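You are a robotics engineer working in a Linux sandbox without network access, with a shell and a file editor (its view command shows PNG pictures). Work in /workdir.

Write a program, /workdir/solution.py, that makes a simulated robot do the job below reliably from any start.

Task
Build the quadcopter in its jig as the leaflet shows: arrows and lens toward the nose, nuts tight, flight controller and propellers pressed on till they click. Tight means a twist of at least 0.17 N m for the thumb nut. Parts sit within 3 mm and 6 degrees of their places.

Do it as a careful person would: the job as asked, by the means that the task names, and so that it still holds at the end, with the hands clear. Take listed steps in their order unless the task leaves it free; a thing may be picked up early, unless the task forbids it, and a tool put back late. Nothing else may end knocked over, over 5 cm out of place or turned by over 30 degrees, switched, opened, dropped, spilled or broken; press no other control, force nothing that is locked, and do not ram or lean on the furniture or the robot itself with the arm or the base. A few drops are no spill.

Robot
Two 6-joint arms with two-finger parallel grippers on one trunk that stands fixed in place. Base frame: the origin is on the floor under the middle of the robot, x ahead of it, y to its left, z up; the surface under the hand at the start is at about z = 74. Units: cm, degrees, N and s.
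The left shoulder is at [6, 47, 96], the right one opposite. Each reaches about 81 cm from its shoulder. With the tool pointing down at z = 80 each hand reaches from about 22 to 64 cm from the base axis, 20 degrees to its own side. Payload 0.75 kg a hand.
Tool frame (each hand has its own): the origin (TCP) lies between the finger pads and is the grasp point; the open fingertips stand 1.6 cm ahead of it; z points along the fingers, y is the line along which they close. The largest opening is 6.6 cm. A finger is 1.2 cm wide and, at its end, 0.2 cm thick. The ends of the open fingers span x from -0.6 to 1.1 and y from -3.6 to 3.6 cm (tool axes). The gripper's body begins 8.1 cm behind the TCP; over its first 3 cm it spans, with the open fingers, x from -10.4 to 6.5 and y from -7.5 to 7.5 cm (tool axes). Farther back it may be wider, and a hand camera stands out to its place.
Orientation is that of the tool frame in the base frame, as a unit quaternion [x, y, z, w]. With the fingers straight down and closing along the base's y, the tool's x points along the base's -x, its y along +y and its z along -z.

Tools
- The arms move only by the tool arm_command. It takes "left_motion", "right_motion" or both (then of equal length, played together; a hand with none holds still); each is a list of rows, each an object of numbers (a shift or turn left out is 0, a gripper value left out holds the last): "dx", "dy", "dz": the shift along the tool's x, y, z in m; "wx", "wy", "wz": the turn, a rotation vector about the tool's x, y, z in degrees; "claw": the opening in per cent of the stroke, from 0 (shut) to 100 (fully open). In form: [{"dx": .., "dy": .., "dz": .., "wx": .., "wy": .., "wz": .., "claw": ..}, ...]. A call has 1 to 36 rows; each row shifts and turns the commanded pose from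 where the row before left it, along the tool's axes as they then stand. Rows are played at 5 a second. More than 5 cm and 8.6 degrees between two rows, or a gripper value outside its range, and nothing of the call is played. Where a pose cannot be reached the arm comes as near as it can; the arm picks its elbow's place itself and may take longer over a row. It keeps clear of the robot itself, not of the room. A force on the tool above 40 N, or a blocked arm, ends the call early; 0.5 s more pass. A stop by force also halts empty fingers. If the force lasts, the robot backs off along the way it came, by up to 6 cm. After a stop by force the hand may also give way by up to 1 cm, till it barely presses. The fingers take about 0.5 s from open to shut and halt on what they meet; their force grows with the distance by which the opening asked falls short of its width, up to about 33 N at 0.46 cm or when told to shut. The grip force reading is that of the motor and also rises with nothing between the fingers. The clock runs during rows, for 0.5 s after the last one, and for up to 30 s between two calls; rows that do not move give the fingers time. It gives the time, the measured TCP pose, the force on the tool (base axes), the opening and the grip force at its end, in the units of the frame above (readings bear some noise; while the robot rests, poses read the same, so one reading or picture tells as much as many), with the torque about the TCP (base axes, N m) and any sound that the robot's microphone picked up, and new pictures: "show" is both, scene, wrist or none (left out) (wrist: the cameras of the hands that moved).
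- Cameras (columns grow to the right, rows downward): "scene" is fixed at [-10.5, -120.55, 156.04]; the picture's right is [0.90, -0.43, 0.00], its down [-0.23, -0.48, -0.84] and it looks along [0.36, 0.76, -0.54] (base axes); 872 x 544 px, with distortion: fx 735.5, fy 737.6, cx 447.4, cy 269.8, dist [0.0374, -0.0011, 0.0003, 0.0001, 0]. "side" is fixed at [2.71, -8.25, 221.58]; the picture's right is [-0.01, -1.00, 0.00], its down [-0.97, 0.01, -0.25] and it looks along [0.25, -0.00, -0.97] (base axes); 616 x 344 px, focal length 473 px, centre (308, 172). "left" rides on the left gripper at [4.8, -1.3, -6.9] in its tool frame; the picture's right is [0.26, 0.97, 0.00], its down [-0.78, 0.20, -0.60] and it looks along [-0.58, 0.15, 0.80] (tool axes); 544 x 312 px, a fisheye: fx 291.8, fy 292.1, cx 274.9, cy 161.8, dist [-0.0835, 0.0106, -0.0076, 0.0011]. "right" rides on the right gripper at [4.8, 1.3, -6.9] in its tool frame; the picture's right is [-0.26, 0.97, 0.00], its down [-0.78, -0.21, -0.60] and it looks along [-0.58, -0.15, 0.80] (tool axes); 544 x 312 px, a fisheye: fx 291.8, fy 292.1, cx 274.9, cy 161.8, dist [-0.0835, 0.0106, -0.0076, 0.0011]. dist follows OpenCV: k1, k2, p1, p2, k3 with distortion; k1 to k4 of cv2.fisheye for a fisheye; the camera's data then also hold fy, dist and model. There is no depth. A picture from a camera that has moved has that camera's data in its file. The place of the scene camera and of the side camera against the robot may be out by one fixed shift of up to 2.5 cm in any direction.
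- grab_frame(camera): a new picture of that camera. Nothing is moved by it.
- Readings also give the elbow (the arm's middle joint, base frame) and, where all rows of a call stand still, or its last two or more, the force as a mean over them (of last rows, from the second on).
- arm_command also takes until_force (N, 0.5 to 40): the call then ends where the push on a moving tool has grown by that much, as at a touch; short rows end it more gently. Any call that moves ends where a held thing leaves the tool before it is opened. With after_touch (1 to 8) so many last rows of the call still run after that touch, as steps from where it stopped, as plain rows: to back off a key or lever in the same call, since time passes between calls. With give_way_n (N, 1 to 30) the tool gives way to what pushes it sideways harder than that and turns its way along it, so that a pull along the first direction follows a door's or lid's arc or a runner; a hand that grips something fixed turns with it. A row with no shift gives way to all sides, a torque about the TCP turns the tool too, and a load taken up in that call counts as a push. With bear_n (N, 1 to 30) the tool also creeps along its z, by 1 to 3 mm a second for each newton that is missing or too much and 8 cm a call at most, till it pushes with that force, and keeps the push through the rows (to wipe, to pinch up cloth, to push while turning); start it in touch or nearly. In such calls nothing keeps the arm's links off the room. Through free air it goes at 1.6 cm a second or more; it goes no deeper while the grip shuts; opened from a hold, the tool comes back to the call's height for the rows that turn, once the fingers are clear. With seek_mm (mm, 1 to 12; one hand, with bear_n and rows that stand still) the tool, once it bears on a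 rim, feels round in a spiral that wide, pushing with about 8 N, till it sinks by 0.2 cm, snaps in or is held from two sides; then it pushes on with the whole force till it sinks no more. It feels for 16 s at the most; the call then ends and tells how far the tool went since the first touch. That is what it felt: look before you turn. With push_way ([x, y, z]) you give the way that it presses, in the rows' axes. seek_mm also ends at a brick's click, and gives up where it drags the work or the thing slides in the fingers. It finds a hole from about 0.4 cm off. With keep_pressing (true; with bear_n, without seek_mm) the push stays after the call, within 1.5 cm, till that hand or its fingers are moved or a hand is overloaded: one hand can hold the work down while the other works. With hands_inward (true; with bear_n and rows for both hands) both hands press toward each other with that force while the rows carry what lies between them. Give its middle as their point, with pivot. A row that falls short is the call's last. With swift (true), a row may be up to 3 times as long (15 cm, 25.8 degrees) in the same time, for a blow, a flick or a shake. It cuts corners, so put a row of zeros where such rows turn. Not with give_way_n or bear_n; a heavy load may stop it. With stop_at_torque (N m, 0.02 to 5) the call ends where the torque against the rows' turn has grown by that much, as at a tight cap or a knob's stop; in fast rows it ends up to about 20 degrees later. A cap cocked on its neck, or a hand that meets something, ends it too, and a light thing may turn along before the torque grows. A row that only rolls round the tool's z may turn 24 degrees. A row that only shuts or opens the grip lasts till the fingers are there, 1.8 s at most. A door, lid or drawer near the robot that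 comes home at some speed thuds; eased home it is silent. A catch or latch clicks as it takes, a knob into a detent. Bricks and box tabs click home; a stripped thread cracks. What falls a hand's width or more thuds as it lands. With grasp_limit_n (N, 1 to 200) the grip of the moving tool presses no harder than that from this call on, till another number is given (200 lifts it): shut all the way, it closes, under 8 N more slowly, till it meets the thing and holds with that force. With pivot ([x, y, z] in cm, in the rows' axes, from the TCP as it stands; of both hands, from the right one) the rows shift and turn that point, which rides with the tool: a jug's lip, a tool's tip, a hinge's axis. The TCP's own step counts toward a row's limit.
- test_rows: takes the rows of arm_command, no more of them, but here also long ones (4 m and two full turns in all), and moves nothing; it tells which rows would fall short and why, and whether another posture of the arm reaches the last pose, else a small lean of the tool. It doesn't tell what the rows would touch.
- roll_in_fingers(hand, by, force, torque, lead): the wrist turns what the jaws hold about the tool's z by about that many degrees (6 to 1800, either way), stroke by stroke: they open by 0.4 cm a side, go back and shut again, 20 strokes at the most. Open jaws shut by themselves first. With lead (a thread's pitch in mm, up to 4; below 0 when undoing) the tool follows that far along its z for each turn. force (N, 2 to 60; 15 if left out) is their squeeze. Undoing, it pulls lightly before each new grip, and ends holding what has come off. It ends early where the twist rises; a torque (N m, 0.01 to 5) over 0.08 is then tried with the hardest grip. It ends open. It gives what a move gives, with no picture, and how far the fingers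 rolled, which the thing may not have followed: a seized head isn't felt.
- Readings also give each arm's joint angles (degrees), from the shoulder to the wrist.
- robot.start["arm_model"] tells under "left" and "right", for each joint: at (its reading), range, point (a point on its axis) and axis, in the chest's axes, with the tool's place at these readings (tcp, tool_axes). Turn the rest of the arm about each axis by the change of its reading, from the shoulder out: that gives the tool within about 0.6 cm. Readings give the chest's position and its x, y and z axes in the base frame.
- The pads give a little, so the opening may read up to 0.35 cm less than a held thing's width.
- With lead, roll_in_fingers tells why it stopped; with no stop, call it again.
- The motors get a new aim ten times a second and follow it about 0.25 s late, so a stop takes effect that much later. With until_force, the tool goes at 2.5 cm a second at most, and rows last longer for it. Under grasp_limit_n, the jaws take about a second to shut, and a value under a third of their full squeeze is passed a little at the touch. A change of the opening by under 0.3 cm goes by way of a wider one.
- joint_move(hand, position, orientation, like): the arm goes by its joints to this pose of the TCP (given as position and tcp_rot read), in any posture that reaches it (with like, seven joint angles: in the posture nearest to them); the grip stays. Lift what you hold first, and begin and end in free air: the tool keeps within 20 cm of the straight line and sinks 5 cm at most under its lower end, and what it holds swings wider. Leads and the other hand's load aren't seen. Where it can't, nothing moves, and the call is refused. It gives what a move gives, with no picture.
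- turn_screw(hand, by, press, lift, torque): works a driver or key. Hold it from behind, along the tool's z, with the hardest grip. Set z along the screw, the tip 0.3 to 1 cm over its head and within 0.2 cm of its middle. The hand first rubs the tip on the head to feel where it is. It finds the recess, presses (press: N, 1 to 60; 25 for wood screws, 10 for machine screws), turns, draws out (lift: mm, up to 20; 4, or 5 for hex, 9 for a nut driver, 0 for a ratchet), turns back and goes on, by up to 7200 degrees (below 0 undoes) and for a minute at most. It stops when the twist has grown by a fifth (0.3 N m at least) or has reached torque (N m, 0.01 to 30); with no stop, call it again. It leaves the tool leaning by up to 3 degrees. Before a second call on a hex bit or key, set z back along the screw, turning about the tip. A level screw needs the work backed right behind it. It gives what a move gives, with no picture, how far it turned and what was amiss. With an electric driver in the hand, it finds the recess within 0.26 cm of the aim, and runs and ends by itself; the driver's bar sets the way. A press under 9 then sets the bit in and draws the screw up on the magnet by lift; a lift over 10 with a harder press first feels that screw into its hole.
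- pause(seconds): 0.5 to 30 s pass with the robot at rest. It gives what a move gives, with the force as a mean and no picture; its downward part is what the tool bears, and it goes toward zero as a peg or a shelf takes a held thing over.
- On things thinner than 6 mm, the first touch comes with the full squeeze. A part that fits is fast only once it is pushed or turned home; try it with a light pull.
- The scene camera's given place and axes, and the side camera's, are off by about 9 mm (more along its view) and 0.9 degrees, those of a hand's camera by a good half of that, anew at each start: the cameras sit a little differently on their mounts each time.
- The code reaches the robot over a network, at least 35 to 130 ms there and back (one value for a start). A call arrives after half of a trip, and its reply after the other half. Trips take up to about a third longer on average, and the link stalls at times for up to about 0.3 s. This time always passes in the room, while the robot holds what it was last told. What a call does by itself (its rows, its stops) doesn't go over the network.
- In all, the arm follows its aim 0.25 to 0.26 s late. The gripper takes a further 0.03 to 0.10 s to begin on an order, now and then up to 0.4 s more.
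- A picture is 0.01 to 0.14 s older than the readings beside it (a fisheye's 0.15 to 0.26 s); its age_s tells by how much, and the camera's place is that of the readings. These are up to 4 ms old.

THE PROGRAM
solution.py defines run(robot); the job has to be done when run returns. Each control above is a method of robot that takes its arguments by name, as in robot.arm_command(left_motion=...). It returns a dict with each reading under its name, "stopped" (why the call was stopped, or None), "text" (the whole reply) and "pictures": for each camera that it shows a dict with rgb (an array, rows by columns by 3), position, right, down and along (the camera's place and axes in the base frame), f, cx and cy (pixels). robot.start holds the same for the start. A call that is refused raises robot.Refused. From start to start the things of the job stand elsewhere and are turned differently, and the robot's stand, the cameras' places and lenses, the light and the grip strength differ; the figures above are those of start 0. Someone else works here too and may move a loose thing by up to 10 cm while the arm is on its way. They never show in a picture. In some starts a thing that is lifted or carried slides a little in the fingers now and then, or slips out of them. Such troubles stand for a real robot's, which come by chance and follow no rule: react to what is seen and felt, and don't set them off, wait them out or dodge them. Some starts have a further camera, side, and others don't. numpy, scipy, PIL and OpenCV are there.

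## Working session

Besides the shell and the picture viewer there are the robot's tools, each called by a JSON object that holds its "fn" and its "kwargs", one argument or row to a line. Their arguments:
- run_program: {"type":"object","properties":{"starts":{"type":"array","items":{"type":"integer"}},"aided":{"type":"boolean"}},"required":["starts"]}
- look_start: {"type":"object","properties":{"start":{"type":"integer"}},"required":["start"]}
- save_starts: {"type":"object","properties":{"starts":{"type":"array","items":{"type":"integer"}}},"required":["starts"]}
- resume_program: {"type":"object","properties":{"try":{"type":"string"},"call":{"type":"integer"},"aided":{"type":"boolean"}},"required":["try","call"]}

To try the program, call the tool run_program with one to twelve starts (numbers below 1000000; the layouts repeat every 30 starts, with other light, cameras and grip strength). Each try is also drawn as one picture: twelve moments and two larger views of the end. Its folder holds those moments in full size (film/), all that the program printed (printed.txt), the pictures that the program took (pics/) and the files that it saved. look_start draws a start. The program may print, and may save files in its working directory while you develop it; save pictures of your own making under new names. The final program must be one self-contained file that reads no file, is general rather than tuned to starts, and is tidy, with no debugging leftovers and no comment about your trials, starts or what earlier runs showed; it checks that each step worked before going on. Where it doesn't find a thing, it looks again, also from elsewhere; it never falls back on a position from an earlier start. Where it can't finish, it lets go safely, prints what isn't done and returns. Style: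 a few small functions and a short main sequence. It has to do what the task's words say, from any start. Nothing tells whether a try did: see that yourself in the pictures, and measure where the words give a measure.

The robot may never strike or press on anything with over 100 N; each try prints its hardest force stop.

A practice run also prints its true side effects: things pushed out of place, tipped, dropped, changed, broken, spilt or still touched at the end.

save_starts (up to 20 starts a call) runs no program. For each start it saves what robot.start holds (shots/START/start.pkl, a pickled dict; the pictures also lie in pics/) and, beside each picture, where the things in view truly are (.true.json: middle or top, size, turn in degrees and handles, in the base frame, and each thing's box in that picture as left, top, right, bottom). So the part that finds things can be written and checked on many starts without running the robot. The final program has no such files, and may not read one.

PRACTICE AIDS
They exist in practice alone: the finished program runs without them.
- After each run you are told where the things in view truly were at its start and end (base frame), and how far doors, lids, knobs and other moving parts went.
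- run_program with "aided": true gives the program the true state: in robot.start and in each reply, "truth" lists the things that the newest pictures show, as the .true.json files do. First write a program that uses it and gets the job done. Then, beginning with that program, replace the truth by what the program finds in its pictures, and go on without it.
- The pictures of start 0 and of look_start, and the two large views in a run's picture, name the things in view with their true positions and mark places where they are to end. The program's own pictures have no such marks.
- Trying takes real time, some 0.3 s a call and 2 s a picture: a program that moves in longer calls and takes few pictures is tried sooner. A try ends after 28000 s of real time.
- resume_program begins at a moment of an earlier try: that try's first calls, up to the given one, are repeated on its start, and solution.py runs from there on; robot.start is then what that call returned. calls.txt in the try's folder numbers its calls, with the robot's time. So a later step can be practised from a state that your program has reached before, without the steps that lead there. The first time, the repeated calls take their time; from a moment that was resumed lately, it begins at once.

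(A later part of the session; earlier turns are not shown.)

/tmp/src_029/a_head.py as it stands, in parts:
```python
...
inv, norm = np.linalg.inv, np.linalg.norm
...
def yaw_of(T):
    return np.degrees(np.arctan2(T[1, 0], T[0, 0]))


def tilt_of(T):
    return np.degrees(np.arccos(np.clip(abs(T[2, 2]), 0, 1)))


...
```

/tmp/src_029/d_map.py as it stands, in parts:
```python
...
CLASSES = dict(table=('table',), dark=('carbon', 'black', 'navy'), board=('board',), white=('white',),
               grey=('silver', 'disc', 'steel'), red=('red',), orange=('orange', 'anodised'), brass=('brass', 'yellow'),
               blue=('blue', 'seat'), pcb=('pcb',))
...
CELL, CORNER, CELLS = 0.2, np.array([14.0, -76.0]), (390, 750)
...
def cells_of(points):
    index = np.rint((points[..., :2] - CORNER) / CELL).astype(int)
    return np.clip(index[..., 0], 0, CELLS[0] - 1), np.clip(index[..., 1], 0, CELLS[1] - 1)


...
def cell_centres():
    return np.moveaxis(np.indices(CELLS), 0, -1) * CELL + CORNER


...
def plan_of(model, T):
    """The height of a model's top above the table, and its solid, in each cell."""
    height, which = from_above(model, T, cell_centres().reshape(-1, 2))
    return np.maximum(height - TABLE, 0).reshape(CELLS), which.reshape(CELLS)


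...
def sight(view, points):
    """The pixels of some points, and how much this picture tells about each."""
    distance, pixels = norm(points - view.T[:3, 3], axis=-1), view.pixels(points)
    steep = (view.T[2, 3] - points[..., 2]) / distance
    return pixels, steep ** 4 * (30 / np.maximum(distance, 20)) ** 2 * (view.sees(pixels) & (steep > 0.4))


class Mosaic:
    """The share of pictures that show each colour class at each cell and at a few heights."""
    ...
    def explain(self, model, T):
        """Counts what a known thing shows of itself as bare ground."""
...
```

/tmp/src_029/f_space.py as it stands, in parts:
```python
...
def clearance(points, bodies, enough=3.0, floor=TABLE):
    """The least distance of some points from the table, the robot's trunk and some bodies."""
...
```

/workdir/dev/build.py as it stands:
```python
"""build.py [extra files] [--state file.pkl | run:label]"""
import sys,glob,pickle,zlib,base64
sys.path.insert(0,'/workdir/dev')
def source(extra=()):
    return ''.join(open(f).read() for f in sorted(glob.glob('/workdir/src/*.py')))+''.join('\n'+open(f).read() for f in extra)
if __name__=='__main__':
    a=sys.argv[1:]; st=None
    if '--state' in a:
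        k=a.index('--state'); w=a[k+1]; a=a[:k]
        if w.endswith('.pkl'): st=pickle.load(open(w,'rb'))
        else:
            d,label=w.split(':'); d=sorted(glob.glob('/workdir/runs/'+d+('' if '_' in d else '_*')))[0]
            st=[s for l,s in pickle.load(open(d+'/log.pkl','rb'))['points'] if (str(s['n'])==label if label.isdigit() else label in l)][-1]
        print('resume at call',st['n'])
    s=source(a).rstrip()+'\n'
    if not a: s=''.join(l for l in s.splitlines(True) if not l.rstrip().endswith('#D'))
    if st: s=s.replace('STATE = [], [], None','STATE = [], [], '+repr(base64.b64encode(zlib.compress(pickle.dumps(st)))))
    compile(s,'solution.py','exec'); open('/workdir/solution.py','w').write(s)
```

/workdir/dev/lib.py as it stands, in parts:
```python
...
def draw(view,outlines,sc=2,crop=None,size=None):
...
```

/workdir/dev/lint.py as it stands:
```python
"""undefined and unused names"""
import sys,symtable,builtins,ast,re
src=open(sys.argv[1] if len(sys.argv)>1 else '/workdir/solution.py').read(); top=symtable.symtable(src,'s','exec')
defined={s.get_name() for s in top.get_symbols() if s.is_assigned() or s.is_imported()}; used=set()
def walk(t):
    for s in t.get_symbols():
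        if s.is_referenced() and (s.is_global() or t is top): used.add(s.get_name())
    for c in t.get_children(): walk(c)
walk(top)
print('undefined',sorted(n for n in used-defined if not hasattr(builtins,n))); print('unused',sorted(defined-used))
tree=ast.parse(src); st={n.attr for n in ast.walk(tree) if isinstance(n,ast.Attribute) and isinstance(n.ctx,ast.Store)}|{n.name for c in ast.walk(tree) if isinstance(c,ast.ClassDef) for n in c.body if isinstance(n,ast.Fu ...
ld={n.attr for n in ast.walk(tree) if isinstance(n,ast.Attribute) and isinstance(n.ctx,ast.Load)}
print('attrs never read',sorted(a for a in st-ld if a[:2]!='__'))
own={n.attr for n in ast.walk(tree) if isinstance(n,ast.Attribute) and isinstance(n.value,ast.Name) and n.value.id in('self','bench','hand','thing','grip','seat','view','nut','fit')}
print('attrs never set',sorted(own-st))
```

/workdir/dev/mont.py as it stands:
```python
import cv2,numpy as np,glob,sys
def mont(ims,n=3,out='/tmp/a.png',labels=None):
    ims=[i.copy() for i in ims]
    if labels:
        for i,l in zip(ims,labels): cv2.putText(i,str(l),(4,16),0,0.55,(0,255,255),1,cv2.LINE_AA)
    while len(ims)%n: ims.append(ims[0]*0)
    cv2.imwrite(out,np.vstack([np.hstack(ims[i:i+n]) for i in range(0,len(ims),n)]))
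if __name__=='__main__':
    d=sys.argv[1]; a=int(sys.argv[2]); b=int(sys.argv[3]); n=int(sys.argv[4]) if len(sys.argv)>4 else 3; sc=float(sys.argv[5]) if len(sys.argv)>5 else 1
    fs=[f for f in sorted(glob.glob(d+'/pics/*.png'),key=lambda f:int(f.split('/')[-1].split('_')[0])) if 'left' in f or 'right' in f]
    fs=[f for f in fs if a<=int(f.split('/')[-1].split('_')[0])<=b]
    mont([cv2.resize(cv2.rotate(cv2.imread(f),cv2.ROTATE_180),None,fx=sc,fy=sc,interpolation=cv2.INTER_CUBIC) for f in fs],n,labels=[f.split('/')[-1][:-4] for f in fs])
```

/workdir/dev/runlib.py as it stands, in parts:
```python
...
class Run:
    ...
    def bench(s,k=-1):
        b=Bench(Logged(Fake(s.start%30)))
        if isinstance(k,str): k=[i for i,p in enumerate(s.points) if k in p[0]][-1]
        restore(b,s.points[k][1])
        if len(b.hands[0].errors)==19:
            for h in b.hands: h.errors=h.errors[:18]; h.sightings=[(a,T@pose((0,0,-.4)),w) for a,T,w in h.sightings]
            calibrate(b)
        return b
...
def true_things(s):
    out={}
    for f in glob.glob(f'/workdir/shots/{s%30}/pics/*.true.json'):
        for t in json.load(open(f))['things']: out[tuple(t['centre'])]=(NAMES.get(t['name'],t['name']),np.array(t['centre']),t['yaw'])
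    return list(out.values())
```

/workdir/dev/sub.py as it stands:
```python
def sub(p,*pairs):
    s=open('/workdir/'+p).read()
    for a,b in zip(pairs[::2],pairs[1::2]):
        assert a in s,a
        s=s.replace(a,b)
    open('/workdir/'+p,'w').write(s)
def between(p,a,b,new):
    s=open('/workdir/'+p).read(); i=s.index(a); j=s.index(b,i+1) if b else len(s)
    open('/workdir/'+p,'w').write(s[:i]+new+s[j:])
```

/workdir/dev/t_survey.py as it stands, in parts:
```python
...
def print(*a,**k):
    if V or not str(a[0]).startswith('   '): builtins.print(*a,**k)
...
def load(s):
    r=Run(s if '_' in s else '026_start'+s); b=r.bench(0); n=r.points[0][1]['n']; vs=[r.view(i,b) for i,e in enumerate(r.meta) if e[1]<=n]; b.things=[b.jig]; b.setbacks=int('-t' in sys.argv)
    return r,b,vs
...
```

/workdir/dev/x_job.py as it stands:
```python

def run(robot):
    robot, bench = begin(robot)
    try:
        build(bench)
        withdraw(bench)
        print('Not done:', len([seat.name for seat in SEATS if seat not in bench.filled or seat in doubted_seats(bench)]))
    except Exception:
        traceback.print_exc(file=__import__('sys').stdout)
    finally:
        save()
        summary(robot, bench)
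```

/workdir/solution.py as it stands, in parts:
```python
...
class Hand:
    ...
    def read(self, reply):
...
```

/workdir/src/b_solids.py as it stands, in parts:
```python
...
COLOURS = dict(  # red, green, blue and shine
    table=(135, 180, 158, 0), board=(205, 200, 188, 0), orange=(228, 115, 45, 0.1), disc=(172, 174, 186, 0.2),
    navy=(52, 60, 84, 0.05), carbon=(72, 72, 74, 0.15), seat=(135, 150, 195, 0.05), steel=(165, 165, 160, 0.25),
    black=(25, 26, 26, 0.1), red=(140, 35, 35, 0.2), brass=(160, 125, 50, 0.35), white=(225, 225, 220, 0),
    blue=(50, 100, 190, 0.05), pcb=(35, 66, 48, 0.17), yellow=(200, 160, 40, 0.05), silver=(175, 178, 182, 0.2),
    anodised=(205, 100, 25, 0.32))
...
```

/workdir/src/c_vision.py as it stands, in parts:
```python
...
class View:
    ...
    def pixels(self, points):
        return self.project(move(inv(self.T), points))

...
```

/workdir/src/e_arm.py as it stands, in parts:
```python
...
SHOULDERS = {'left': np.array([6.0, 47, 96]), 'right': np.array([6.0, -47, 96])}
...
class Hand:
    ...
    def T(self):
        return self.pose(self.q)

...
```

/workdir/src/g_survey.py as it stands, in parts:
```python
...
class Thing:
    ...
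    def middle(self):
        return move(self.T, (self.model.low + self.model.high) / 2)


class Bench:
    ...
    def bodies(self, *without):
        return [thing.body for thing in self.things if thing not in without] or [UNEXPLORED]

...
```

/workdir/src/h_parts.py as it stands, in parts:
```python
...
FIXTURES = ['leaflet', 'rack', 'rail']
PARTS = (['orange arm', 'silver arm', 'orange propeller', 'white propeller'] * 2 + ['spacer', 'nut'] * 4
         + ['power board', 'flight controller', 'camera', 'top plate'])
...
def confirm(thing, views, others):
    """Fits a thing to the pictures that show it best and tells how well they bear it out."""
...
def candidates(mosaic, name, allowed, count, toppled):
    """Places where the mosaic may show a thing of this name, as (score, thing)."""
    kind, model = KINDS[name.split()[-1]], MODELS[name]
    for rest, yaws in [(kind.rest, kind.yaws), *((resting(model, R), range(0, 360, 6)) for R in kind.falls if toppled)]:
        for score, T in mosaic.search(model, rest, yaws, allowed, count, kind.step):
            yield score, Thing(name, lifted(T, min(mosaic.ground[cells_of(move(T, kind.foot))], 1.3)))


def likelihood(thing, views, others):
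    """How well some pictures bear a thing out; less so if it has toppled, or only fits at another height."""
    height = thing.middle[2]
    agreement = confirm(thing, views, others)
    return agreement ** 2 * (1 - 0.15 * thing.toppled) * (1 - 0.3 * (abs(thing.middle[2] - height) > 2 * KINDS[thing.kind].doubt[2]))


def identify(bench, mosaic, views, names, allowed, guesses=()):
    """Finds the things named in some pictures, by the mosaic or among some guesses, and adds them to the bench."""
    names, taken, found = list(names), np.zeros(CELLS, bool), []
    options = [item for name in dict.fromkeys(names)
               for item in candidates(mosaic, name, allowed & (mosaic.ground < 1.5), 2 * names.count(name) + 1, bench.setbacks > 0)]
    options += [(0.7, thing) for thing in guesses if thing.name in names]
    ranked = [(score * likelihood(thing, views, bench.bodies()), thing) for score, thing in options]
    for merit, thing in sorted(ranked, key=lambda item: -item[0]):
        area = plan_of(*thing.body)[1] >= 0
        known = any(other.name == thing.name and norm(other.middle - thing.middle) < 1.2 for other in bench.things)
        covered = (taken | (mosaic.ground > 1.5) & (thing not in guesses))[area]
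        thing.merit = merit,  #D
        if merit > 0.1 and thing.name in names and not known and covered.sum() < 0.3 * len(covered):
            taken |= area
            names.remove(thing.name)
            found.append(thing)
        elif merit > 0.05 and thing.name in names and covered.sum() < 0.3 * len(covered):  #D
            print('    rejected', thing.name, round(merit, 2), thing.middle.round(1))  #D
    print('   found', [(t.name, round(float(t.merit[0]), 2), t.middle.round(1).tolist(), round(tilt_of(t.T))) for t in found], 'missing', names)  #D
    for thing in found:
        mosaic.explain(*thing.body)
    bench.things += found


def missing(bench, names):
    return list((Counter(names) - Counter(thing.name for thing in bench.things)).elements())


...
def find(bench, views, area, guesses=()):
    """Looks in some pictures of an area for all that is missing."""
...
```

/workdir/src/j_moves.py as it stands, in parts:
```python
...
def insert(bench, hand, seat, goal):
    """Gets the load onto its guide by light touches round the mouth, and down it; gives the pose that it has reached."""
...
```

```bash
cd /workdir; cat > /tmp/why.py <<'E'
import sys; sys.path.insert(0,'/workdir/dev')
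from t_survey import *
import lib
s,name=sys.argv[1:3]
r,b,vs=load(s)
print([ (n,p.round(1),y) for n,p,y in true_things(r.start) if n==name], b.jig.T[:2,3])
places = cell_centres()
beyond = np.minimum(*(norm(places - shoulder[:2], axis=2) for shoulder in SHOULDERS.values())) - 75
beyond = np.max([beyond, 25 - places[..., 0], abs(places[..., 1]) - 64], axis=0)
m=Mosaic(vs); m.explain(*b.jig.body); identify(b,m,vs,FIXTURES,beyond<6)
for sc,t in candidates(m,name,(beyond<6)&(m.ground<1.5),5,False):
    p=t.middle; c=confirm(t,vs,b.bodies()); area=plan_of(*t.body)[1]>=0
    print(round(sc,2),round(c,2),p.round(1),t.middle.round(1),round(yaw_of(t.T)),(m.ground>1.5)[area].mean().round(2))
print([(t.name,t.middle.round(1)) for t in r.bench(0).things if t.name==name])
E
python3 /tmp/why.py 32 'orange arm' & python3 /tmp/why.py 50 'silver arm' > /tmp/o3; wait; cat /tmp/o3; cat src/d_map.py
```

```text
[('orange arm', array([50.2, 40.7, 75.8]), 161.0), ('orange arm', array([41.9, 20.9, 76.2]), 174.0)] [50.528 12.292]
0.58 0.72 [49.6 41.  75.9] [49.5 40.9 75.8] 162 0.0
0.48 0.33 [49.4 41.  75.9] [49.4 41.  75.6] -18 0.0
0.35 0.23 [44.8 42.2 75.9] [44.8 42.2 75.9] -16 0.0
0.34 0.17 [36.5 21.4 75.9] [36.5 21.4 75.9] 176 0.0
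0.34 0.18 [36.3 21.6 76.7] [36.3 21.6 76.7] -4 0.0
[('orange arm', array([49.5, 41. , 75.8])), ('orange arm', array([41.8, 20.6, 75.3]))]
[('silver arm', array([47.9, 32.9, 75.8]), -97.0), ('silver arm', array([50.2, 17.7, 76.3]), -18.0)] [46.227 -3.418]
0.69 0.77 [50.8 17.3 75.9] [50.7 17.2 76.2] -18 0.0
0.68 0.18 [67.8 62.  75.9] [67.8 62.  75.9] 180 0.0
0.66 0.23 [73.6 61.8 75.9] [73.6 61.8 75.9] 180 0.0
0.65 0.16 [68.4 62.  75.9] [68.4 62.  75.9] 0 0.0
0.65 0.19 [74.4 62.  75.9] [74.4 62.  75.9] 0 0.0
[]

# ---------------------------------------------------------------- finding things on the table

CLASSES = dict(table=('table',), dark=('carbon', 'black', 'navy'), board=('board',), white=('white',),
               grey=('silver', 'disc', 'steel'), red=('red',), orange=('orange', 'anodised'), brass=('brass', 'yellow'),
               blue=('blue', 'seat'), pcb=('pcb',))
CLASS_OF = {paint: i for i, paints in enumerate(CLASSES.values()) for paint in paints}
BARE = CLASS_OF['table']
CELL, CORNER, CELLS = 0.2, np.array([14.0, -76.0]), (390, 750)
LAYERS = np.array([0.3, 1.1, 2.0, 3.0])


def cells_of(points):
    index = np.rint((points[..., :2] - CORNER) / CELL).astype(int)
    return np.clip(index[..., 0], 0, CELLS[0] - 1), np.clip(index[..., 1], 0, CELLS[1] - 1)


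@lru_cache
def cell_centres():
    return np.moveaxis(np.indices(CELLS), 0, -1) * CELL + CORNER


def on_table(places, height=0.0):
    return np.insert(places, 2, TABLE + height, -1)


@lru_cache
def class_table():
    """How well each colour, in 64 steps a channel, fits each class in shade, light or glare."""
    seen = tone(np.moveaxis(np.indices((64, 64, 64)), 0, -1).astype(np.float32) * 4 + 2)
    misfit = np.full((64, 64, 64, len(CLASSES)), np.inf, np.float32)
    for paint, c in CLASS_OF.items():
        *colour, shine = COLOURS[paint]
        for light, glare in [*zip((0.45, 0.6, 0.72, 0.85, 1, 1.12), [0] * 6), *zip([1] * 4, (100, 200, 350, 500))]:
            expected = tone(np.minimum(light * np.float32(colour) + glare * shine, 255).astype(np.float32))
            rare = 0.012 * (1 - light) ** 2 + 2e-5 * glare * (shine > 0)
            misfit[..., c] = np.minimum(misfit[..., c], ((seen - expected) ** 2 * (0.5, 1, 1)).sum(-1) + rare)
    return np.exp((misfit.min(-1, keepdims=True) - misfit) / 0.004)


def classes_of(rgb):
    return class_table()[tuple(np.moveaxis(np.minimum(rgb, 255).astype(int) // 4, -1, 0))]


def from_above(model, T, grid):
    """Height and solid of a model's top over the points of a grid; the solid is -1 beside it."""
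    height, which = np.full(len(grid), -np.inf), np.full(len(grid), -1)
    for s, solid in enumerate(model.solids):
        corners = move(T, solid.points)[:, :2]
        ids = np.flatnonzero(((grid >= corners.min(0)) & (grid <= corners.max(0))).all(1))
        planes = solid.planes @ inv(T)
        rise = np.where(abs(planes[:, 2]) < 1e-6, 1e-6, planes[:, 2])
        z = -(grid[ids] @ planes[:, :2].T + planes[:, 3]) / rise
        top = np.where(rise > 0, z, np.inf).min(1)
        hit = (top >= np.where(rise < 0, z, -np.inf).max(1)) & (top > height[ids])
        height[ids[hit]], which[ids[hit]] = top[hit], s
    return height, which


def plan_of(model, T):
    """The height of a model's top above the table, and its solid, in each cell."""
    height, which = from_above(model, T, cell_centres().reshape(-1, 2))
    return np.maximum(height - TABLE, 0).reshape(CELLS), which.reshape(CELLS)


def pattern(model, rest):
    """What a resting model looks like from above: for each colour class its points and layers."""
    corners = move(rest, model.ends.reshape(-1, 3))[:, :2]
    step = max(0.2, np.sqrt(np.ptp(corners, axis=0).prod()) / 30)
    axes = [np.arange(low - 2 - 2 * step, high + 2 + 2 * step, step) for low, high in zip(corners.min(0), corners.max(0))]
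    grid = np.stack(np.meshgrid(*axes, indexing='ij'), -1)
    height, which = (a.reshape(grid.shape[:2]) for a in from_above(model, rest, grid.reshape(-1, 2)))
    classes = np.array([CLASS_OF[solid.paint] for solid in model.solids] + [-1])[which]
    layer = abs(np.maximum(height, 0)[..., None] - LAYERS).argmin(-1)
    low = (which >= 0) & (height < 3.5)
    away = cv2.distanceTransform((~low).astype(np.uint8), cv2.DIST_L2, 3) * step
    areas = {int(c): (classes == c) & low for c in np.unique(classes[low])}
    areas = {c: area for c, area in areas.items() if area.sum() * step ** 2 > 0.7}
    areas[BARE] = (which < 0) & (away > 0.6) & (away < 0.9 + step)
    return {c: (grid[area][::area.sum() // 70 + 1], layer[area][::area.sum() // 70 + 1]) for c, area in areas.items()}


def sight(view, points):
    """The pixels of some points, and how much this picture tells about each."""
    distance, pixels = norm(points - view.T[:3, 3], axis=-1), view.pixels(points)
    steep = (view.T[2, 3] - points[..., 2]) / distance
    return pixels, steep ** 4 * (30 / np.maximum(distance, 20)) ** 2 * (view.sees(pixels) & (steep > 0.4))


class Mosaic:
    """The share of pictures that show each colour class at each cell and at a few heights."""

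    def __init__(self, views):
        self.shares = np.zeros((len(LAYERS), *CELLS, len(CLASSES)), np.float32)
        self.ground, total = np.zeros(CELLS), np.zeros((len(LAYERS), *CELLS, 1), np.float32)
        for view in views:
            classes = classes_of(view.rgb)
            coarse = sight(view, on_table(cell_centres()[::10, ::10]))[1] > 0
            shown = cv2.resize(cv2.dilate(coarse.astype(np.uint8), np.ones((5, 5))), CELLS[::-1], interpolation=cv2.INTER_NEAREST)
            for (k, z), cells in itertools.product(enumerate(LAYERS), np.array_split(np.argwhere(shown), 6)):
                pixels, weight = sight(view, on_table(cells * CELL + CORNER, z))
                (i, j), (u, v), weight = cells[weight > 0].T, np.rint(pixels[weight > 0]).astype(int).T, weight[weight > 0, None]
                self.shares[k, i, j] += classes[v, u] * weight
                total[k, i, j] += weight
        self.shares /= total + 1e-6

    def explain(self, model, T):
        """Counts what a known thing shows of itself as bare ground."""
        height, which = plan_of(model, T)
        own = classes_of(np.array([solid.colour[:3] for solid in model.solids]))[which[which >= 0]]
        shares = self.shares[:, which >= 0]
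        bare = np.maximum(shares[..., BARE], 0.8 * (shares * own).max(-1))
        self.shares[:, which >= 0] = shares * (1 - 0.7 * own ** 0.5)
        self.shares[:, which >= 0, BARE] = bare
        self.ground = np.maximum(self.ground, height)

    def bare(self):
        """The cells where there is nothing but the table and known things."""
        cells = (self.shares[0, ..., BARE] > 0.5) | (self.ground > 0)
        return cv2.morphologyEx(cells.astype(np.uint8), cv2.MORPH_CLOSE, np.ones((13, 13))) > 0

    def search(self, model, rest, yaws, allowed, count, step=1):
        """The best places for a model, as (score, pose)."""
        def match(places, turn, stride):
            shares = [self.shares[layer[::stride], *cells_of(places[:, None] + (points[::stride] - anchor) @ turn.T), c]
                      for c, (points, layer) in areas.items()]
            return np.exp(np.mean([np.log(0.85 * share + 0.15).mean(1) + 0.3 * np.log(share.mean(1) + 0.02) for share in shares], axis=0))

        areas = pattern(model, rest)
        key = min((c for c in areas if c != BARE), key=lambda c: (self.shares[1, ..., c] * allowed).sum())
        anchor = areas[key][0][norm(areas[key][0] - areas[key][0].mean(0), axis=1).argmin()]
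        near = self.shares[..., key].max(0) * allowed > 0.25
        near[np.arange(CELLS[0]) % step > 0] = near[:, np.arange(CELLS[1]) % step > 0] = False
        found, best, cells = [], [], cell_centres()[near]
        for yaw in yaws:
            turn = rot('z', yaw)[:2, :2]
            places = cells[np.argsort(-match(cells, turn, 7))[:4000 // len(yaws) + 100]]
            found += [(score, place, yaw) for score, place in zip(match(places, turn, 1), places) if score > 0.2]
        apart = max(1.6, 0.3 * (model.high - model.low).max())
        found.sort(key=lambda item: -item[0])
        while found and len(best) < count:
            score, place, yaw = found[0]
            best.append((float(score), flat(*place - rot('z', yaw)[:2, :2] @ anchor, TABLE, yaw) @ rest))
            found = [item for item in found if abs(item[1] - place).max() > apart or abs(wrapped(item[2] - yaw)) > 120]
        return best
```

```bash
cd /workdir; cat > /tmp/why2.py <<'E'
import sys; sys.path.insert(0,'/workdir/dev')
from t_survey import *
s,x,y=sys.argv[1],float(sys.argv[2]),float(sys.argv[3])
r,b,vs=load(s)
print([(p[0],p[1]['n']) for p in r.points[:4]])
m=Mosaic(vs)
pal=np.array([COLOURS[p[0]][:3] for p in CLASSES.values()],np.float32)
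i,j=cells_of(np.array([x,y]))
ims=[cv2.resize(np.clip((m.shares[k,i-55:i+55,j-55:j+55]@pal)/(m.shares[k,i-55:i+55,j-55:j+55].sum(-1,keepdims=True)+1e-6),0,255).astype(np.uint8)[::-1,::-1,::-1],None,fx=3,fy=3,interpolation=0) for k in range(4)]
P=np.array([[x,y,75.5]]); w=[sight(v,P)[1][0] for v in vs]
top=[draw(vs[k],[],3,(*vs[k].pixels(P)[0],55)) for k in np.argsort(w)[::-1][:4]]
print(np.sort(w)[::-1][:8].round(2))
cv2.imwrite(sys.argv[4],np.vstack([np.hstack(ims),np.hstack(top)]))
E
python3 /tmp/why2.py 32 41.9 20.9 /tmp/a1.png & python3 /tmp/why2.py 50 47.9 32.9 /tmp/a2.png; wait; python3 -c "
import cv2,numpy as np
cv2.imwrite('/tmp/a.png',np.vstack([cv2.imread('/tmp/a1.png'),cv2.imread('/tmp/a2.png')]))"
```

```text
[('ready 0', 209), ('MISHAP a orange propeller is not where it was', 214), ('ready 0', 232), ('ready 0', 260)]
[1.88 0.75 0.62 0.54 0.35 0.32 0.32 0.3 ]
[('ready 0', 203), ('picked orange arm', 216), ('ready 1', 238), ('MISHAP no silver arm is to be seen', 238)]
[1.51 1.01 0.76 0.49 0.47 0.36 0.3  0.09]
```

View /tmp/a.png

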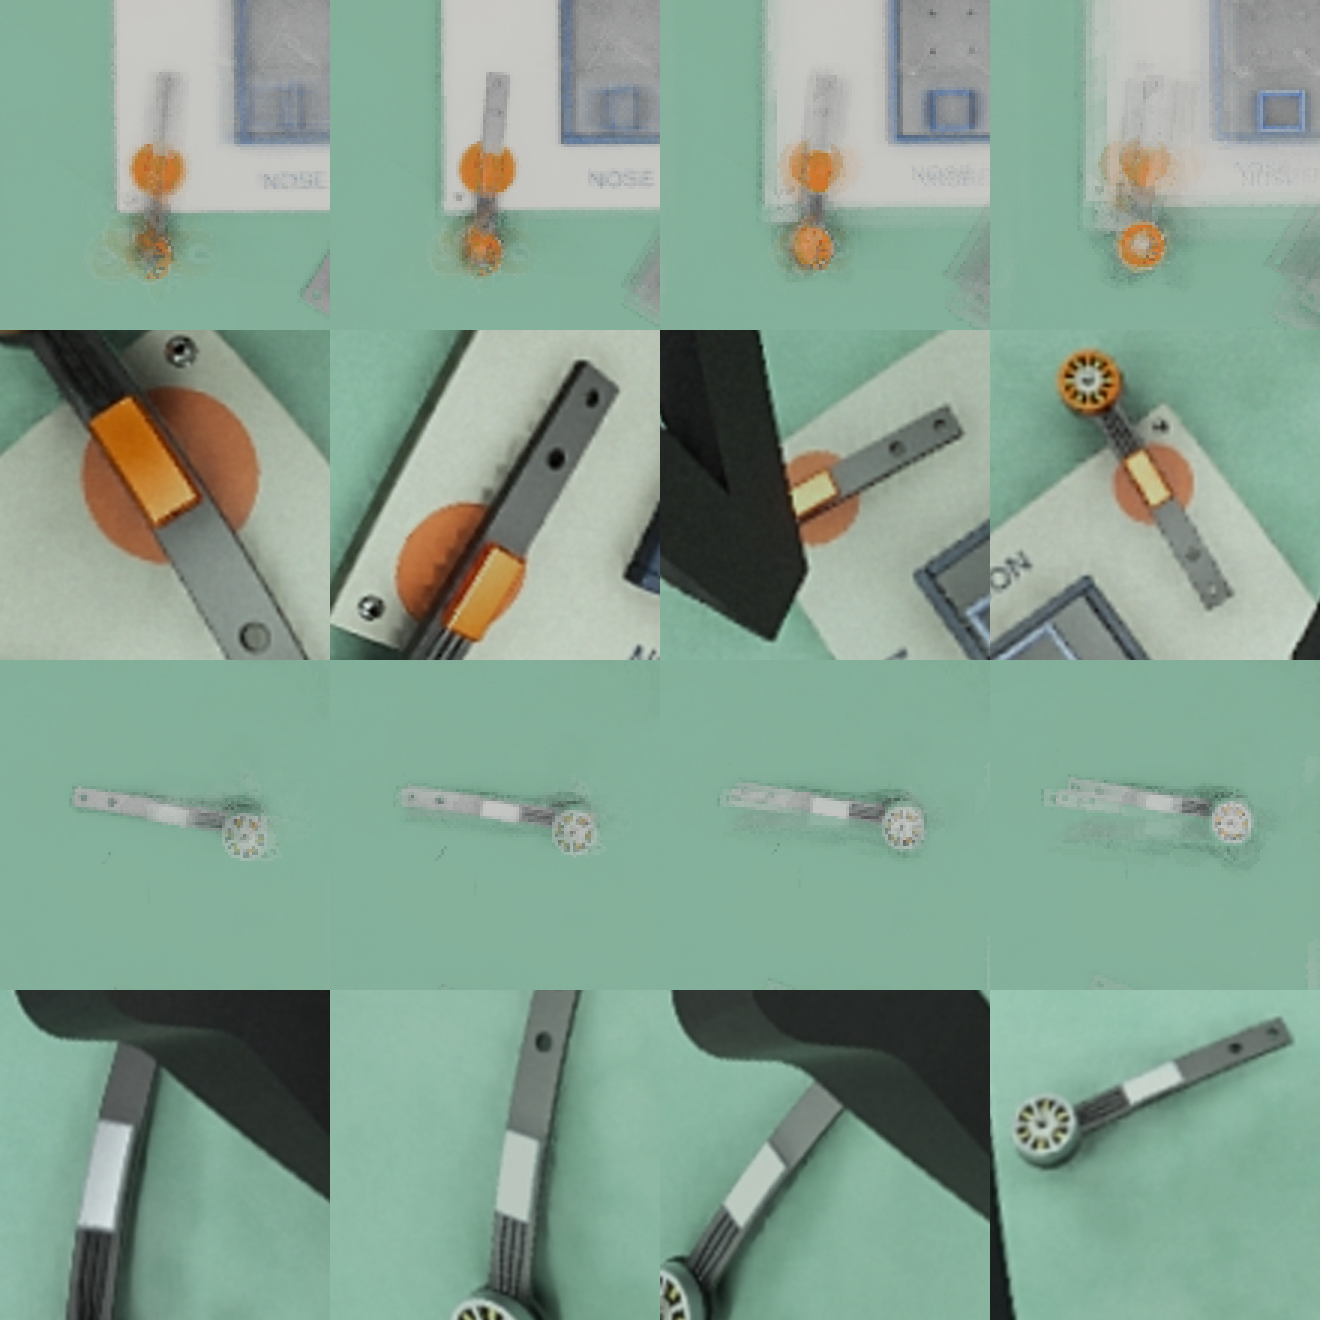

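```bash
cd /workdir; sed -i 's/(m.ground<1.5),5,False/(m.ground<1.5),16,False/' /tmp/why.py; python3 /tmp/why.py 32 'orange arm' & python3 /tmp/why.py 50 'silver arm' > /tmp/o3; wait; cat /tmp/o3
```

```text
[('orange arm', array([50.2, 40.7, 75.8]), 161.0), ('orange arm', array([41.9, 20.9, 76.2]), 174.0)] [50.528 12.292]
0.58 0.72 [49.6 41.  75.9] [49.5 40.9 75.8] 162 0.0
0.48 0.33 [49.4 41.  75.9] [49.4 41.  75.6] -18 0.0
0.35 0.23 [44.8 42.2 75.9] [44.8 42.2 75.9] -16 0.0
0.34 0.17 [36.5 21.4 75.9] [36.5 21.4 75.9] 176 0.0
0.34 0.18 [36.3 21.6 76.7] [36.3 21.6 76.7] -4 0.0
0.32 0.13 [45.2 42.4 75.9] [45.2 42.4 75.9] 164 0.0
0.31 0.69 [40.7 20.6 75.9] [41.4 21.1 76. ] 175 0.0
0.31 0.11 [63.2 20.9 75.9] [63.2 20.9 75.9] -48 0.0
0.3 0.08 [ 65.5 -17.1  75.9] [ 65.5 -17.1  75.9] -88 0.0
0.29 0.1 [64.7 18.9 76.7] [64.7 18.9 76.7] 136 0.0
0.29 0.07 [ 65.6 -20.7  75.9] [ 65.6 -20.7  75.9] 96 0.0
0.27 0.1 [41.  23.  75.9] [41.  23.  75.9] 28 0.0
0.27 0.09 [ 65.7 -21.1  75.9] [ 65.7 -21.1  75.9] -88 0.0
0.26 0.05 [67.  17.2 75.9] [67.  17.2 75.9] -36 0.0
0.26 0.04 [ 65.3 -16.7  75.9] [ 65.3 -16.7  75.9] 92 0.0
0.25 0.09 [ 65.5 -24.6  75.9] [ 65.5 -24.6  75.9] 84 0.0
[('orange arm', array([49.5, 41. , 75.8])), ('orange arm', array([41.8, 20.6, 75.3]))]
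[('silver arm', array([47.9, 32.9, 75.8]), -97.0), ('silver arm', array([50.2, 17.7, 76.3]), -18.0)] [46.227 -3.418]
0.69 0.77 [50.8 17.3 75.9] [50.7 17.2 76.2] -18 0.0
0.68 0.18 [67.8 62.  75.9] [67.8 62.  75.9] 180 0.0
0.66 0.23 [73.6 61.8 75.9] [73.6 61.8 75.9] 180 0.0
0.65 0.16 [68.4 62.  75.9] [68.4 62.  75.9] 0 0.0
0.65 0.19 [74.4 62.  75.9] [74.4 62.  75.9] 0 0.0
0.61 0.45 [51.  17.  77.2] [51.  17.2 76.3] 159 0.0
0.61 0.46 [48.7 32.2 75.9] [48.6 32.2 75.7] 79 0.0
0.6 0.18 [80.2 61.8 75.9] [80.2 61.8 75.9] 0 0.0
0.6 0.08 [70.7 65.3 75.9] [70.7 65.3 75.9] -136 0.0
0.59 0.8 [48.8 32.2 75.9] [48.8 32.4 75.7] -98 0.0
0.58 0.15 [ 22.  -11.4  75.9] [ 22.  -11.4  75.9] 92 0.0
0.57 0.1 [63.8 62.1 75.9] [63.8 62.1 75.9] -168 0.0
0.55 0.19 [22.1 -1.2 75.9] [22.1 -1.2 75.9] -92 0.0
0.54 0.07 [81.  64.8 75.9] [81.  64.8 75.9] -96 0.0
0.53 0.18 [ 22.1 -19.8  75.9] [ 22.1 -19.8  75.9] -92 0.0
0.53 0.06 [58.  62.1 75.9] [58.  62.1 75.9] -168 0.0
[]
```

```bash
cd /workdir; python3 - <<'E'
import sys; sys.path.insert(0,'/workdir/dev')
from sub import *
sub('src/h_parts.py', "2 * names.count(name) + 1,", "2 if name in FIXTURES else 4 * names.count(name) + 6,")
E
sed -i 's/, 2 if name in FIXTURES/, 3 if name in FIXTURES/' src/h_parts.py; grep -n "4 \* names" src/h_parts.py
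(python3 dev/t_survey.py 31 33 35 43 52 57 029_start60 029_start66 029_start67 029_start68 029_start71 > /tmp/o1 2>&1 &  python3 dev/t_survey.py 32 34 39 50 55 59 029_start72 029_start74 029_start75 029_start76 029_start77 029_start78 > /tmp/o2 2>&1; wait); cat /tmp/o1 /tmp/o2 | sed 's/ 0.0 / /g;s/ 0. \]/]/g;s/fixed.*missing/missing/' | cut -c1-150
```

```text
60:               for item in candidates(mosaic, name, allowed & (mosaic.ground < 1.5), 3 if name in FIXTURES else 4 * names.count(name) + 6, bench.setbacks > 0)]
31 46 views 42 s
  missing []
33 44 views 37 s
  spacer [0.18] [ 26.9 -23.3  75.4] err [-0.01 -0.05  0.05] -0.0 tilt [-0.   0.2]
  missing []
35 46 views 43 s
  missing []
43 42 views 47 s
  spacer [0.19] [ 61.9 -24.8  75.3] err [-0.35 -0.19  0.02] -0.0 tilt [ 0.1 -0.3]
  spacer [0.19] [ 40.2 -26.4  75.1] err [-0.29 -0.09 -0.19] -0.0 tilt [-0.8 -0.3]
  missing []
52 46 views 42 s
  orange arm [0.15] [32.2 28.1 76.2] err [-0.59  0.32 -0.06] -0.4 tilt [-1.5 -0.1]
  missing []
57 65 views 47 s
  spacer [0.18] [ 45.9 -28.1  75. ] err [-0.12 -0.5  -0.25] -0.0 tilt [ 0.7 -0.2]
  missing []
029_start60 50 views 49 s
  missing []
029_start66 49 views 43 s
  white propeller [0.68] [61.  36.3 75. ] err [-1.24  0.41  0.06] 0.4 tilt [-1.  -0.3]
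  silver arm [0.46] [48.1 45.5 76. ] err [-1.18  0.24  0.19] -0.1 tilt [-0.4 -6.5]
  orange arm [0.27] [32.6 37.9 75.7] err [-1.26  0.28 -0.1 ] -0.1 tilt [-0.7 -7.1]
  missing []
029_start67 46 views 47 s
  spacer [0.2] [ 44.1 -24.1  75.1] err [ 0.39  0.43 -0.2 ] tilt [-1.  -0.5]
  missing []
029_start68 43 views 46 s
  spacer [0.2] [63.9 -7.7 75.1] err [-0.2  -0.32 -0.17] -0.0 tilt [-0.  -0.7]
  missing []
029_start71 48 views 45 s
  missing []
32 67 views 40 s
  spacer [0.19] [66.  -5.3 75.2] err [-0.41  0.34 -0.09] tilt [-0.2 -0.6]
  orange arm [0.15] [41.4 21.1 76. ] err [-0.54  0.18 -0.23] 0.6 tilt [ 0.6 -2.6]
  missing []
34 66 views 39 s
  missing []
39 64 views 47 s
  spacer [0.2] [44.  -8.8 75.1] err [-0.59 -0.11 -0.16] tilt [-0.2 -0.6]
  missing []
50 65 views 49 s
  missing []
55 48 views 43 s
  missing []
59 69 views 44 s
  missing []
029_start72 46 views 44 s
  missing []
029_start74 45 views 46 s
  flight controller [0.75] [ 39.7 -42.1  74.6] err [-1.18 -0.57  0.01] -1.0 tilt [0.8 0.5]
  white propeller [0.64] [ 35.4 -55.7  74.8] err [-1.35 -0.5  -0.12] -0.2 tilt [ 0.2 -0.4]
  camera [0.57] [ 59.3 -42.5  75.2] err [-1.06 -0.78 -0.22] -1.9 tilt [0.5 1.9]
  orange propeller [0.5] [ 58.8 -24.   74.9] err [-1.21 -0.77 -0.  ] -0.6 tilt [-0.4  0.2]
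  spacer [0.25] [ 43.  -34.9  75.2] err [-1.11 -0.58 -0.14] tilt [ 0.5 -0.8]
  spacer [0.22] [ 47.8 -52.2  75. ] err [-1.33 -0.65 -0.33] -0.0 tilt [-0.1 -0.6]
  spacer [0.16] [ 67.9 -28.9  75. ] err [-0.93 -0.89 -0.31] -0.0 tilt [ 1. -1.]
  missing []
029_start75 48 views 47 s
  missing []
029_start76 44 views 45 s
  spacer [0.2] [ 39.9 -26.   75.4] err [-0.17 -0.32  0.1 ] -0.0 tilt [ 0.2 -0.3]
  spacer [0.13] [ 65.3 -29.3  75.3] err [-0.28 -0.66 -0.01] tilt [-0.1 -0.1]
  missing []
029_start77 43 views 45 s
  missing []
029_start78 45 views 27 s
  missing []
```

```bash
cd /workdir; cat > /tmp/sc.py <<'E'
import sys; sys.path.insert(0,'/workdir/dev')
from t_survey import *
import lib
rec=[]
_c=lib.candidates
def cand(*a):
    for s,t in _c(*a):
        t.s=s; rec.append(t); yield s,t
_l=lib.likelihood
def lik(t,*a):
    t.l=_l(t,*a); return t.l
lib.candidates=cand; lib.likelihood=lik
for s in sys.argv[1:]:
    rec.clear(); r,b,vs=load(s)
    places = cell_centres()
    beyond = np.minimum(*(norm(places - shoulder[:2], axis=2) for shoulder in SHOULDERS.values())) - 75
    beyond = np.max([beyond, 25 - places[..., 0], abs(places[..., 1]) - 64], axis=0)
    find(b,vs,beyond<6)
    tr=sorted([t for t in b.things[1:]],key=lambda t:t.s*t.l)[:3]
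    fa=sorted([t for t in rec if not any(norm(t.middle-o.middle)<(2 if t.kind not in('arm','propeller') else 6) for o in b.things[1:])],key=lambda t:-t.s*t.l)[:4]
    f=lambda l:' '.join(f'{t.name[:3]}{t.kind[:2]} {t.s:.2f}x{t.l:.2f}' for t in l).replace('0.','.')
    builtins.print(s[-2:],'T',f(tr),'| F',f(fa),flush=True)
E
python3 /tmp/sc.py 33 43 52 57 029_start67 029_start68 > /tmp/o1 2>&1 & python3 /tmp/sc.py 32 39 50 029_start74 029_start76 029_start66 > /tmp/o2 2>&1; wait; cat /tmp/o1 /tmp/o2 | grep -v rejected
```

```text
33 T spasp .61x.29 spasp .77x.31 spasp .71x.37 | F whipr .59x.36 whipr .60x.35 whipr .58x.25 whipr .57x.23
43 T leale .91x.17 spasp .69x.27 spasp .67x.29 | F whipr .66x.30 whipr .62x.25 whipr .73x.18 whipr .68x.16
52 T oraar .36x.41 spasp .58x.36 spasp .77x.32 | F whipr .56x.42 whipr .54x.29 whipr .52x.14 whipr .54x.13
57 T spasp .58x.31 spasp .70x.29 oraar .40x.54 | F whipr .54x.25 whipr .60x.22 whipr .53x.22 whipr .55x.20
67 T spasp .71x.28 spasp .73x.29 spasp .75x.34 | F whipr .60x.23 whipr .56x.24 whipr .58x.23 whipr .55x.22
68 T spasp .70x.28 spasp .70x.33 spasp .75x.33 | F whipr .58x.24 whipr .54x.25 whipr .54x.15 whipr .60x.13
32 T oraar .31x.47 spasp .68x.28 spasp .66x.31 | F whipr .62x.42 whipr .61x.38 whipr .57x.29 whipr .64x.26
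39 T spasp .62x.32 spasp .66x.31 oraar .56x.40 | F whipr .54x.22 whipr .55x.19 whipr .55x.18 whipr .54x.15
50 T spasp .70x.33 spasp .61x.38 orapr .47x.53 | F nutnu .47x.14 leale .64x.07 nutnu .57x.08 nutnu .49x.08
74 T spasp .66x.25 spasp .81x.27 spasp .73x.34 | F whipr .52x.29 whipr .54x.16 toppl .40x.17 whipr .53x.13
76 T spasp .79x.16 spasp .74x.26 spasp .74x.28 | F whipr .62x.27 whipr .63x.25 whipr .62x.25 whipr .64x.21
66 T spasp .66x.39 oraar .58x.45 spasp .73x.36 | F whipr .57x.34 whipr .60x.29 whipr .54x.28 whipr .59x.25
```

```bash
cd /workdir; sed -i "s/{t.s:.2f}x{t.l:.2f}'/{t.s:.2f}x{t.l:.2f} {(t.middle-b.jig.T[:3,3]).round(1)}{yaw_of(t.T):.0f}'/; s/tr=sorted(\[t for t in b.things\[1:\]\]/tr=sorted([t for t in b.things[1:] if t.name in ('white propeller','leaflet')]/" /tmp/sc.py; python3 /tmp/sc.py 33 52 > /tmp/o1 2>&1 & python3 /tmp/sc.py 32 029_start66 > /tmp/o2 2>&1; wait; cat /tmp/o1 /tmp/o2 | grep -v rejected
```

```text
33 T whipr .83x.53 [-2.  14.5  1.1]158 whipr .88x.60 [  2.8 -47.1   1.1]101 leale .94x.95 [27.4  6.4 13.2]-10 | F whipr .59x.36 [21.5 13.4  .7]83 whipr .60x.35 [23.1 22.2  .8]83 whipr .58x.25 [22.3 18.1  .7]83 whipr .57x.23 [18.7 -3.6  1.1]83
52 T whipr .65x.58 [  .2 -22.4   .9]95 whipr .86x.62 [-15.3   9.5   1.1]116 leale .87x.78 [27.  -.3 13.2]4 | F whipr .56x.42 [19.1 13.8  .9]96 whipr .54x.29 [19.4  8.7  1. ]95 whipr .52x.14 [24.3 2.1  .9]8 whipr .54x.13 [4.4 8.5 1.7]150
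32 T leale .95x.50 [31.6  .1 13.2]-3 whipr .86x.71 [ 1.7 -51.5   1.1]20 whipr .83x.78 [17.1 32.9  1.2]62 | F whipr .62x.42 [24.1 -6.   .9]89 whipr .61x.38 [25.3 15.   1. ]88 whipr .57x.29 [24.5 -2.2  .8]88 whipr .64x.26 [24.9  8.8  1. ]87
66 T whipr .81x.67 [  1.2 -31.1   1. ]105 whipr .94x.72 [16. 34.  1.]84 leale .95x.89 [31.   5.7 13.2]-4 | F whipr .57x.34 [23.8  2.2  1. ]88 whipr .60x.29 [25.  21.3  .8]88 whipr .54x.28 [-11.   -5.5   1.5]93 whipr .59x.25 [23.5 -3.5  1. ]88
```

```bash
cd /workdir; cat > /tmp/ed3.py <<'E'
import sys; sys.path.insert(0,'/workdir/dev')
from sub import *
between('src/h_parts.py', "def identify(bench", "def missing(", '''def identify(bench, mosaic, views, names, allowed, guesses=()):
    """Finds the things named in some pictures, by the mosaic or among some guesses, and adds them to the bench."""
    names, taken, found, bodies = list(names), np.zeros(CELLS, bool), [], bench.bodies()
    options = [(0.7, thing) for thing in guesses if thing.name in names]
    for name, wanted in Counter(names).items():
        count = 3 if name in FIXTURES else 4 * wanted + 6
        options += candidates(mosaic, name, allowed & (mosaic.ground < 1.5), count, bench.setbacks > 0)
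    ranked = [(score * likelihood(thing, views, bodies), thing) for score, thing in options]
    for merit, thing in sorted(ranked, key=lambda item: -item[0]):
        thing.merit = merit,  #D
        if merit < 0.085 or thing.name not in names:
            continue
        area = plan_of(*thing.body)[1] >= 0
        known = any(other.name == thing.name and norm(other.middle - thing.middle) < 1.2 for other in bench.things)
        buried = (mosaic.ground[area] > 1.5).sum() > 0.3 * area.sum() or clearance(thing.middle[None], bodies, 1, 0) < 0.3
        if taken[area].sum() < 0.3 * area.sum() and not known and (thing in guesses or not buried):
            taken |= area
            names.remove(thing.name)
            found.append(thing)
    print('   found', [(t.name, round(float(t.merit[0]), 2), t.middle.round(1).tolist(), round(tilt_of(t.T))) for t in found], 'missing', names)  #D
    for thing in found:
        mosaic.explain(*thing.body)
    bench.things += found


''')
E
python3 /tmp/ed3.py; cat > /tmp/sc2.py <<'E'
import sys; sys.path.insert(0,'/workdir/dev')
from t_survey import *
import lib
for s in sys.argv[1:]:
    r,b,vs=load(s)
    places = cell_centres()
    beyond = np.minimum(*(norm(places - shoulder[:2], axis=2) for shoulder in SHOULDERS.values())) - 75
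    beyond = np.max([beyond, 25 - places[..., 0], abs(places[..., 1]) - 64], axis=0)
    find(b,vs,beyond<6); n=len(b.things); m0=missing(b,PARTS+FIXTURES)
    m=Mosaic(vs)
    for t in b.things: m.explain(*t.body)
    identify(b,m,vs,set(PARTS),beyond<6)
    builtins.print(s,m0,'extra:',[(t.name,round(float(t.merit[0]),2),(t.middle-b.jig.T[:3,3]).round(1).tolist()) for t in b.things[n:]],flush=True)
E
python3 /tmp/sc2.py 33 52 43 57 029_start76 > /tmp/o1 2>&1 & python3 /tmp/sc2.py 32 029_start66 50 029_start74 029_start67 > /tmp/o2 2>&1; wait; cat /tmp/o1 /tmp/o2
```

```text
33 [] extra: [('white propeller', 0.21, [4.6, -31.8, 1.3]), ('nut', 0.11, [-15.3, -21.8, 2.0])]
52 [] extra: []
43 [] extra: [('white propeller', 0.13, [21.9, 0.1, 0.8])]
57 [] extra: [('white propeller', 0.1, [-0.9, 22.9, 1.7])]
029_start76 [] extra: [('white propeller', 0.16, [24.4, 5.9, 1.2]), ('nut', 0.09, [-18.1, -29.5, 2.0])]
32 [] extra: [('white propeller', 0.19, [-5.5, 22.7, 2.0])]
029_start66 [] extra: [('nut', 0.18, [-14.0, -32.3, 1.8]), ('white propeller', 0.13, [2.4, -23.1, 1.2])]
50 [] extra: [('nut', 0.17, [-10.7, -42.6, 2.1]), ('white propeller', 0.09, [1.8, -32.6, 1.3])]
029_start74 [] extra: []
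029_start67 [] extra: [('white propeller', 0.11, [2.7, -29.4, 1.4])]
```

```bash
cd /workdir; cat > dev/x_doubt.py <<'E'
_check = check_seat
FORCED = set()
def check_seat(bench, hand, thing, seat, goal):
    _check(bench, hand, thing, seat, goal)
    if seat.carrier and int(abs(bench.jig.T[0, 3]) * 1000) % 2 and thing.kind not in FORCED:
        FORCED.add(thing.kind); thing.doubted = True
E
python3 dev/build.py dev/x_log.py dev/x_doubt.py dev/x_job.py; python3 dev/lint.py; python3 -c "import ast;ast.parse(open('solution.py').read())"; rm -rf /tmp/src_030; cp -r src /tmp/src_030; python3 dev/t_plan.py 8
```

```text
undefined []
unused ['run']
attrs never read ['plain']
attrs never set []
8 [46.1  7.2] R:powboa(4,0) nl0/270 nl0/270 nl0/270 nl13/135 R:orapro(23,33) 13
```

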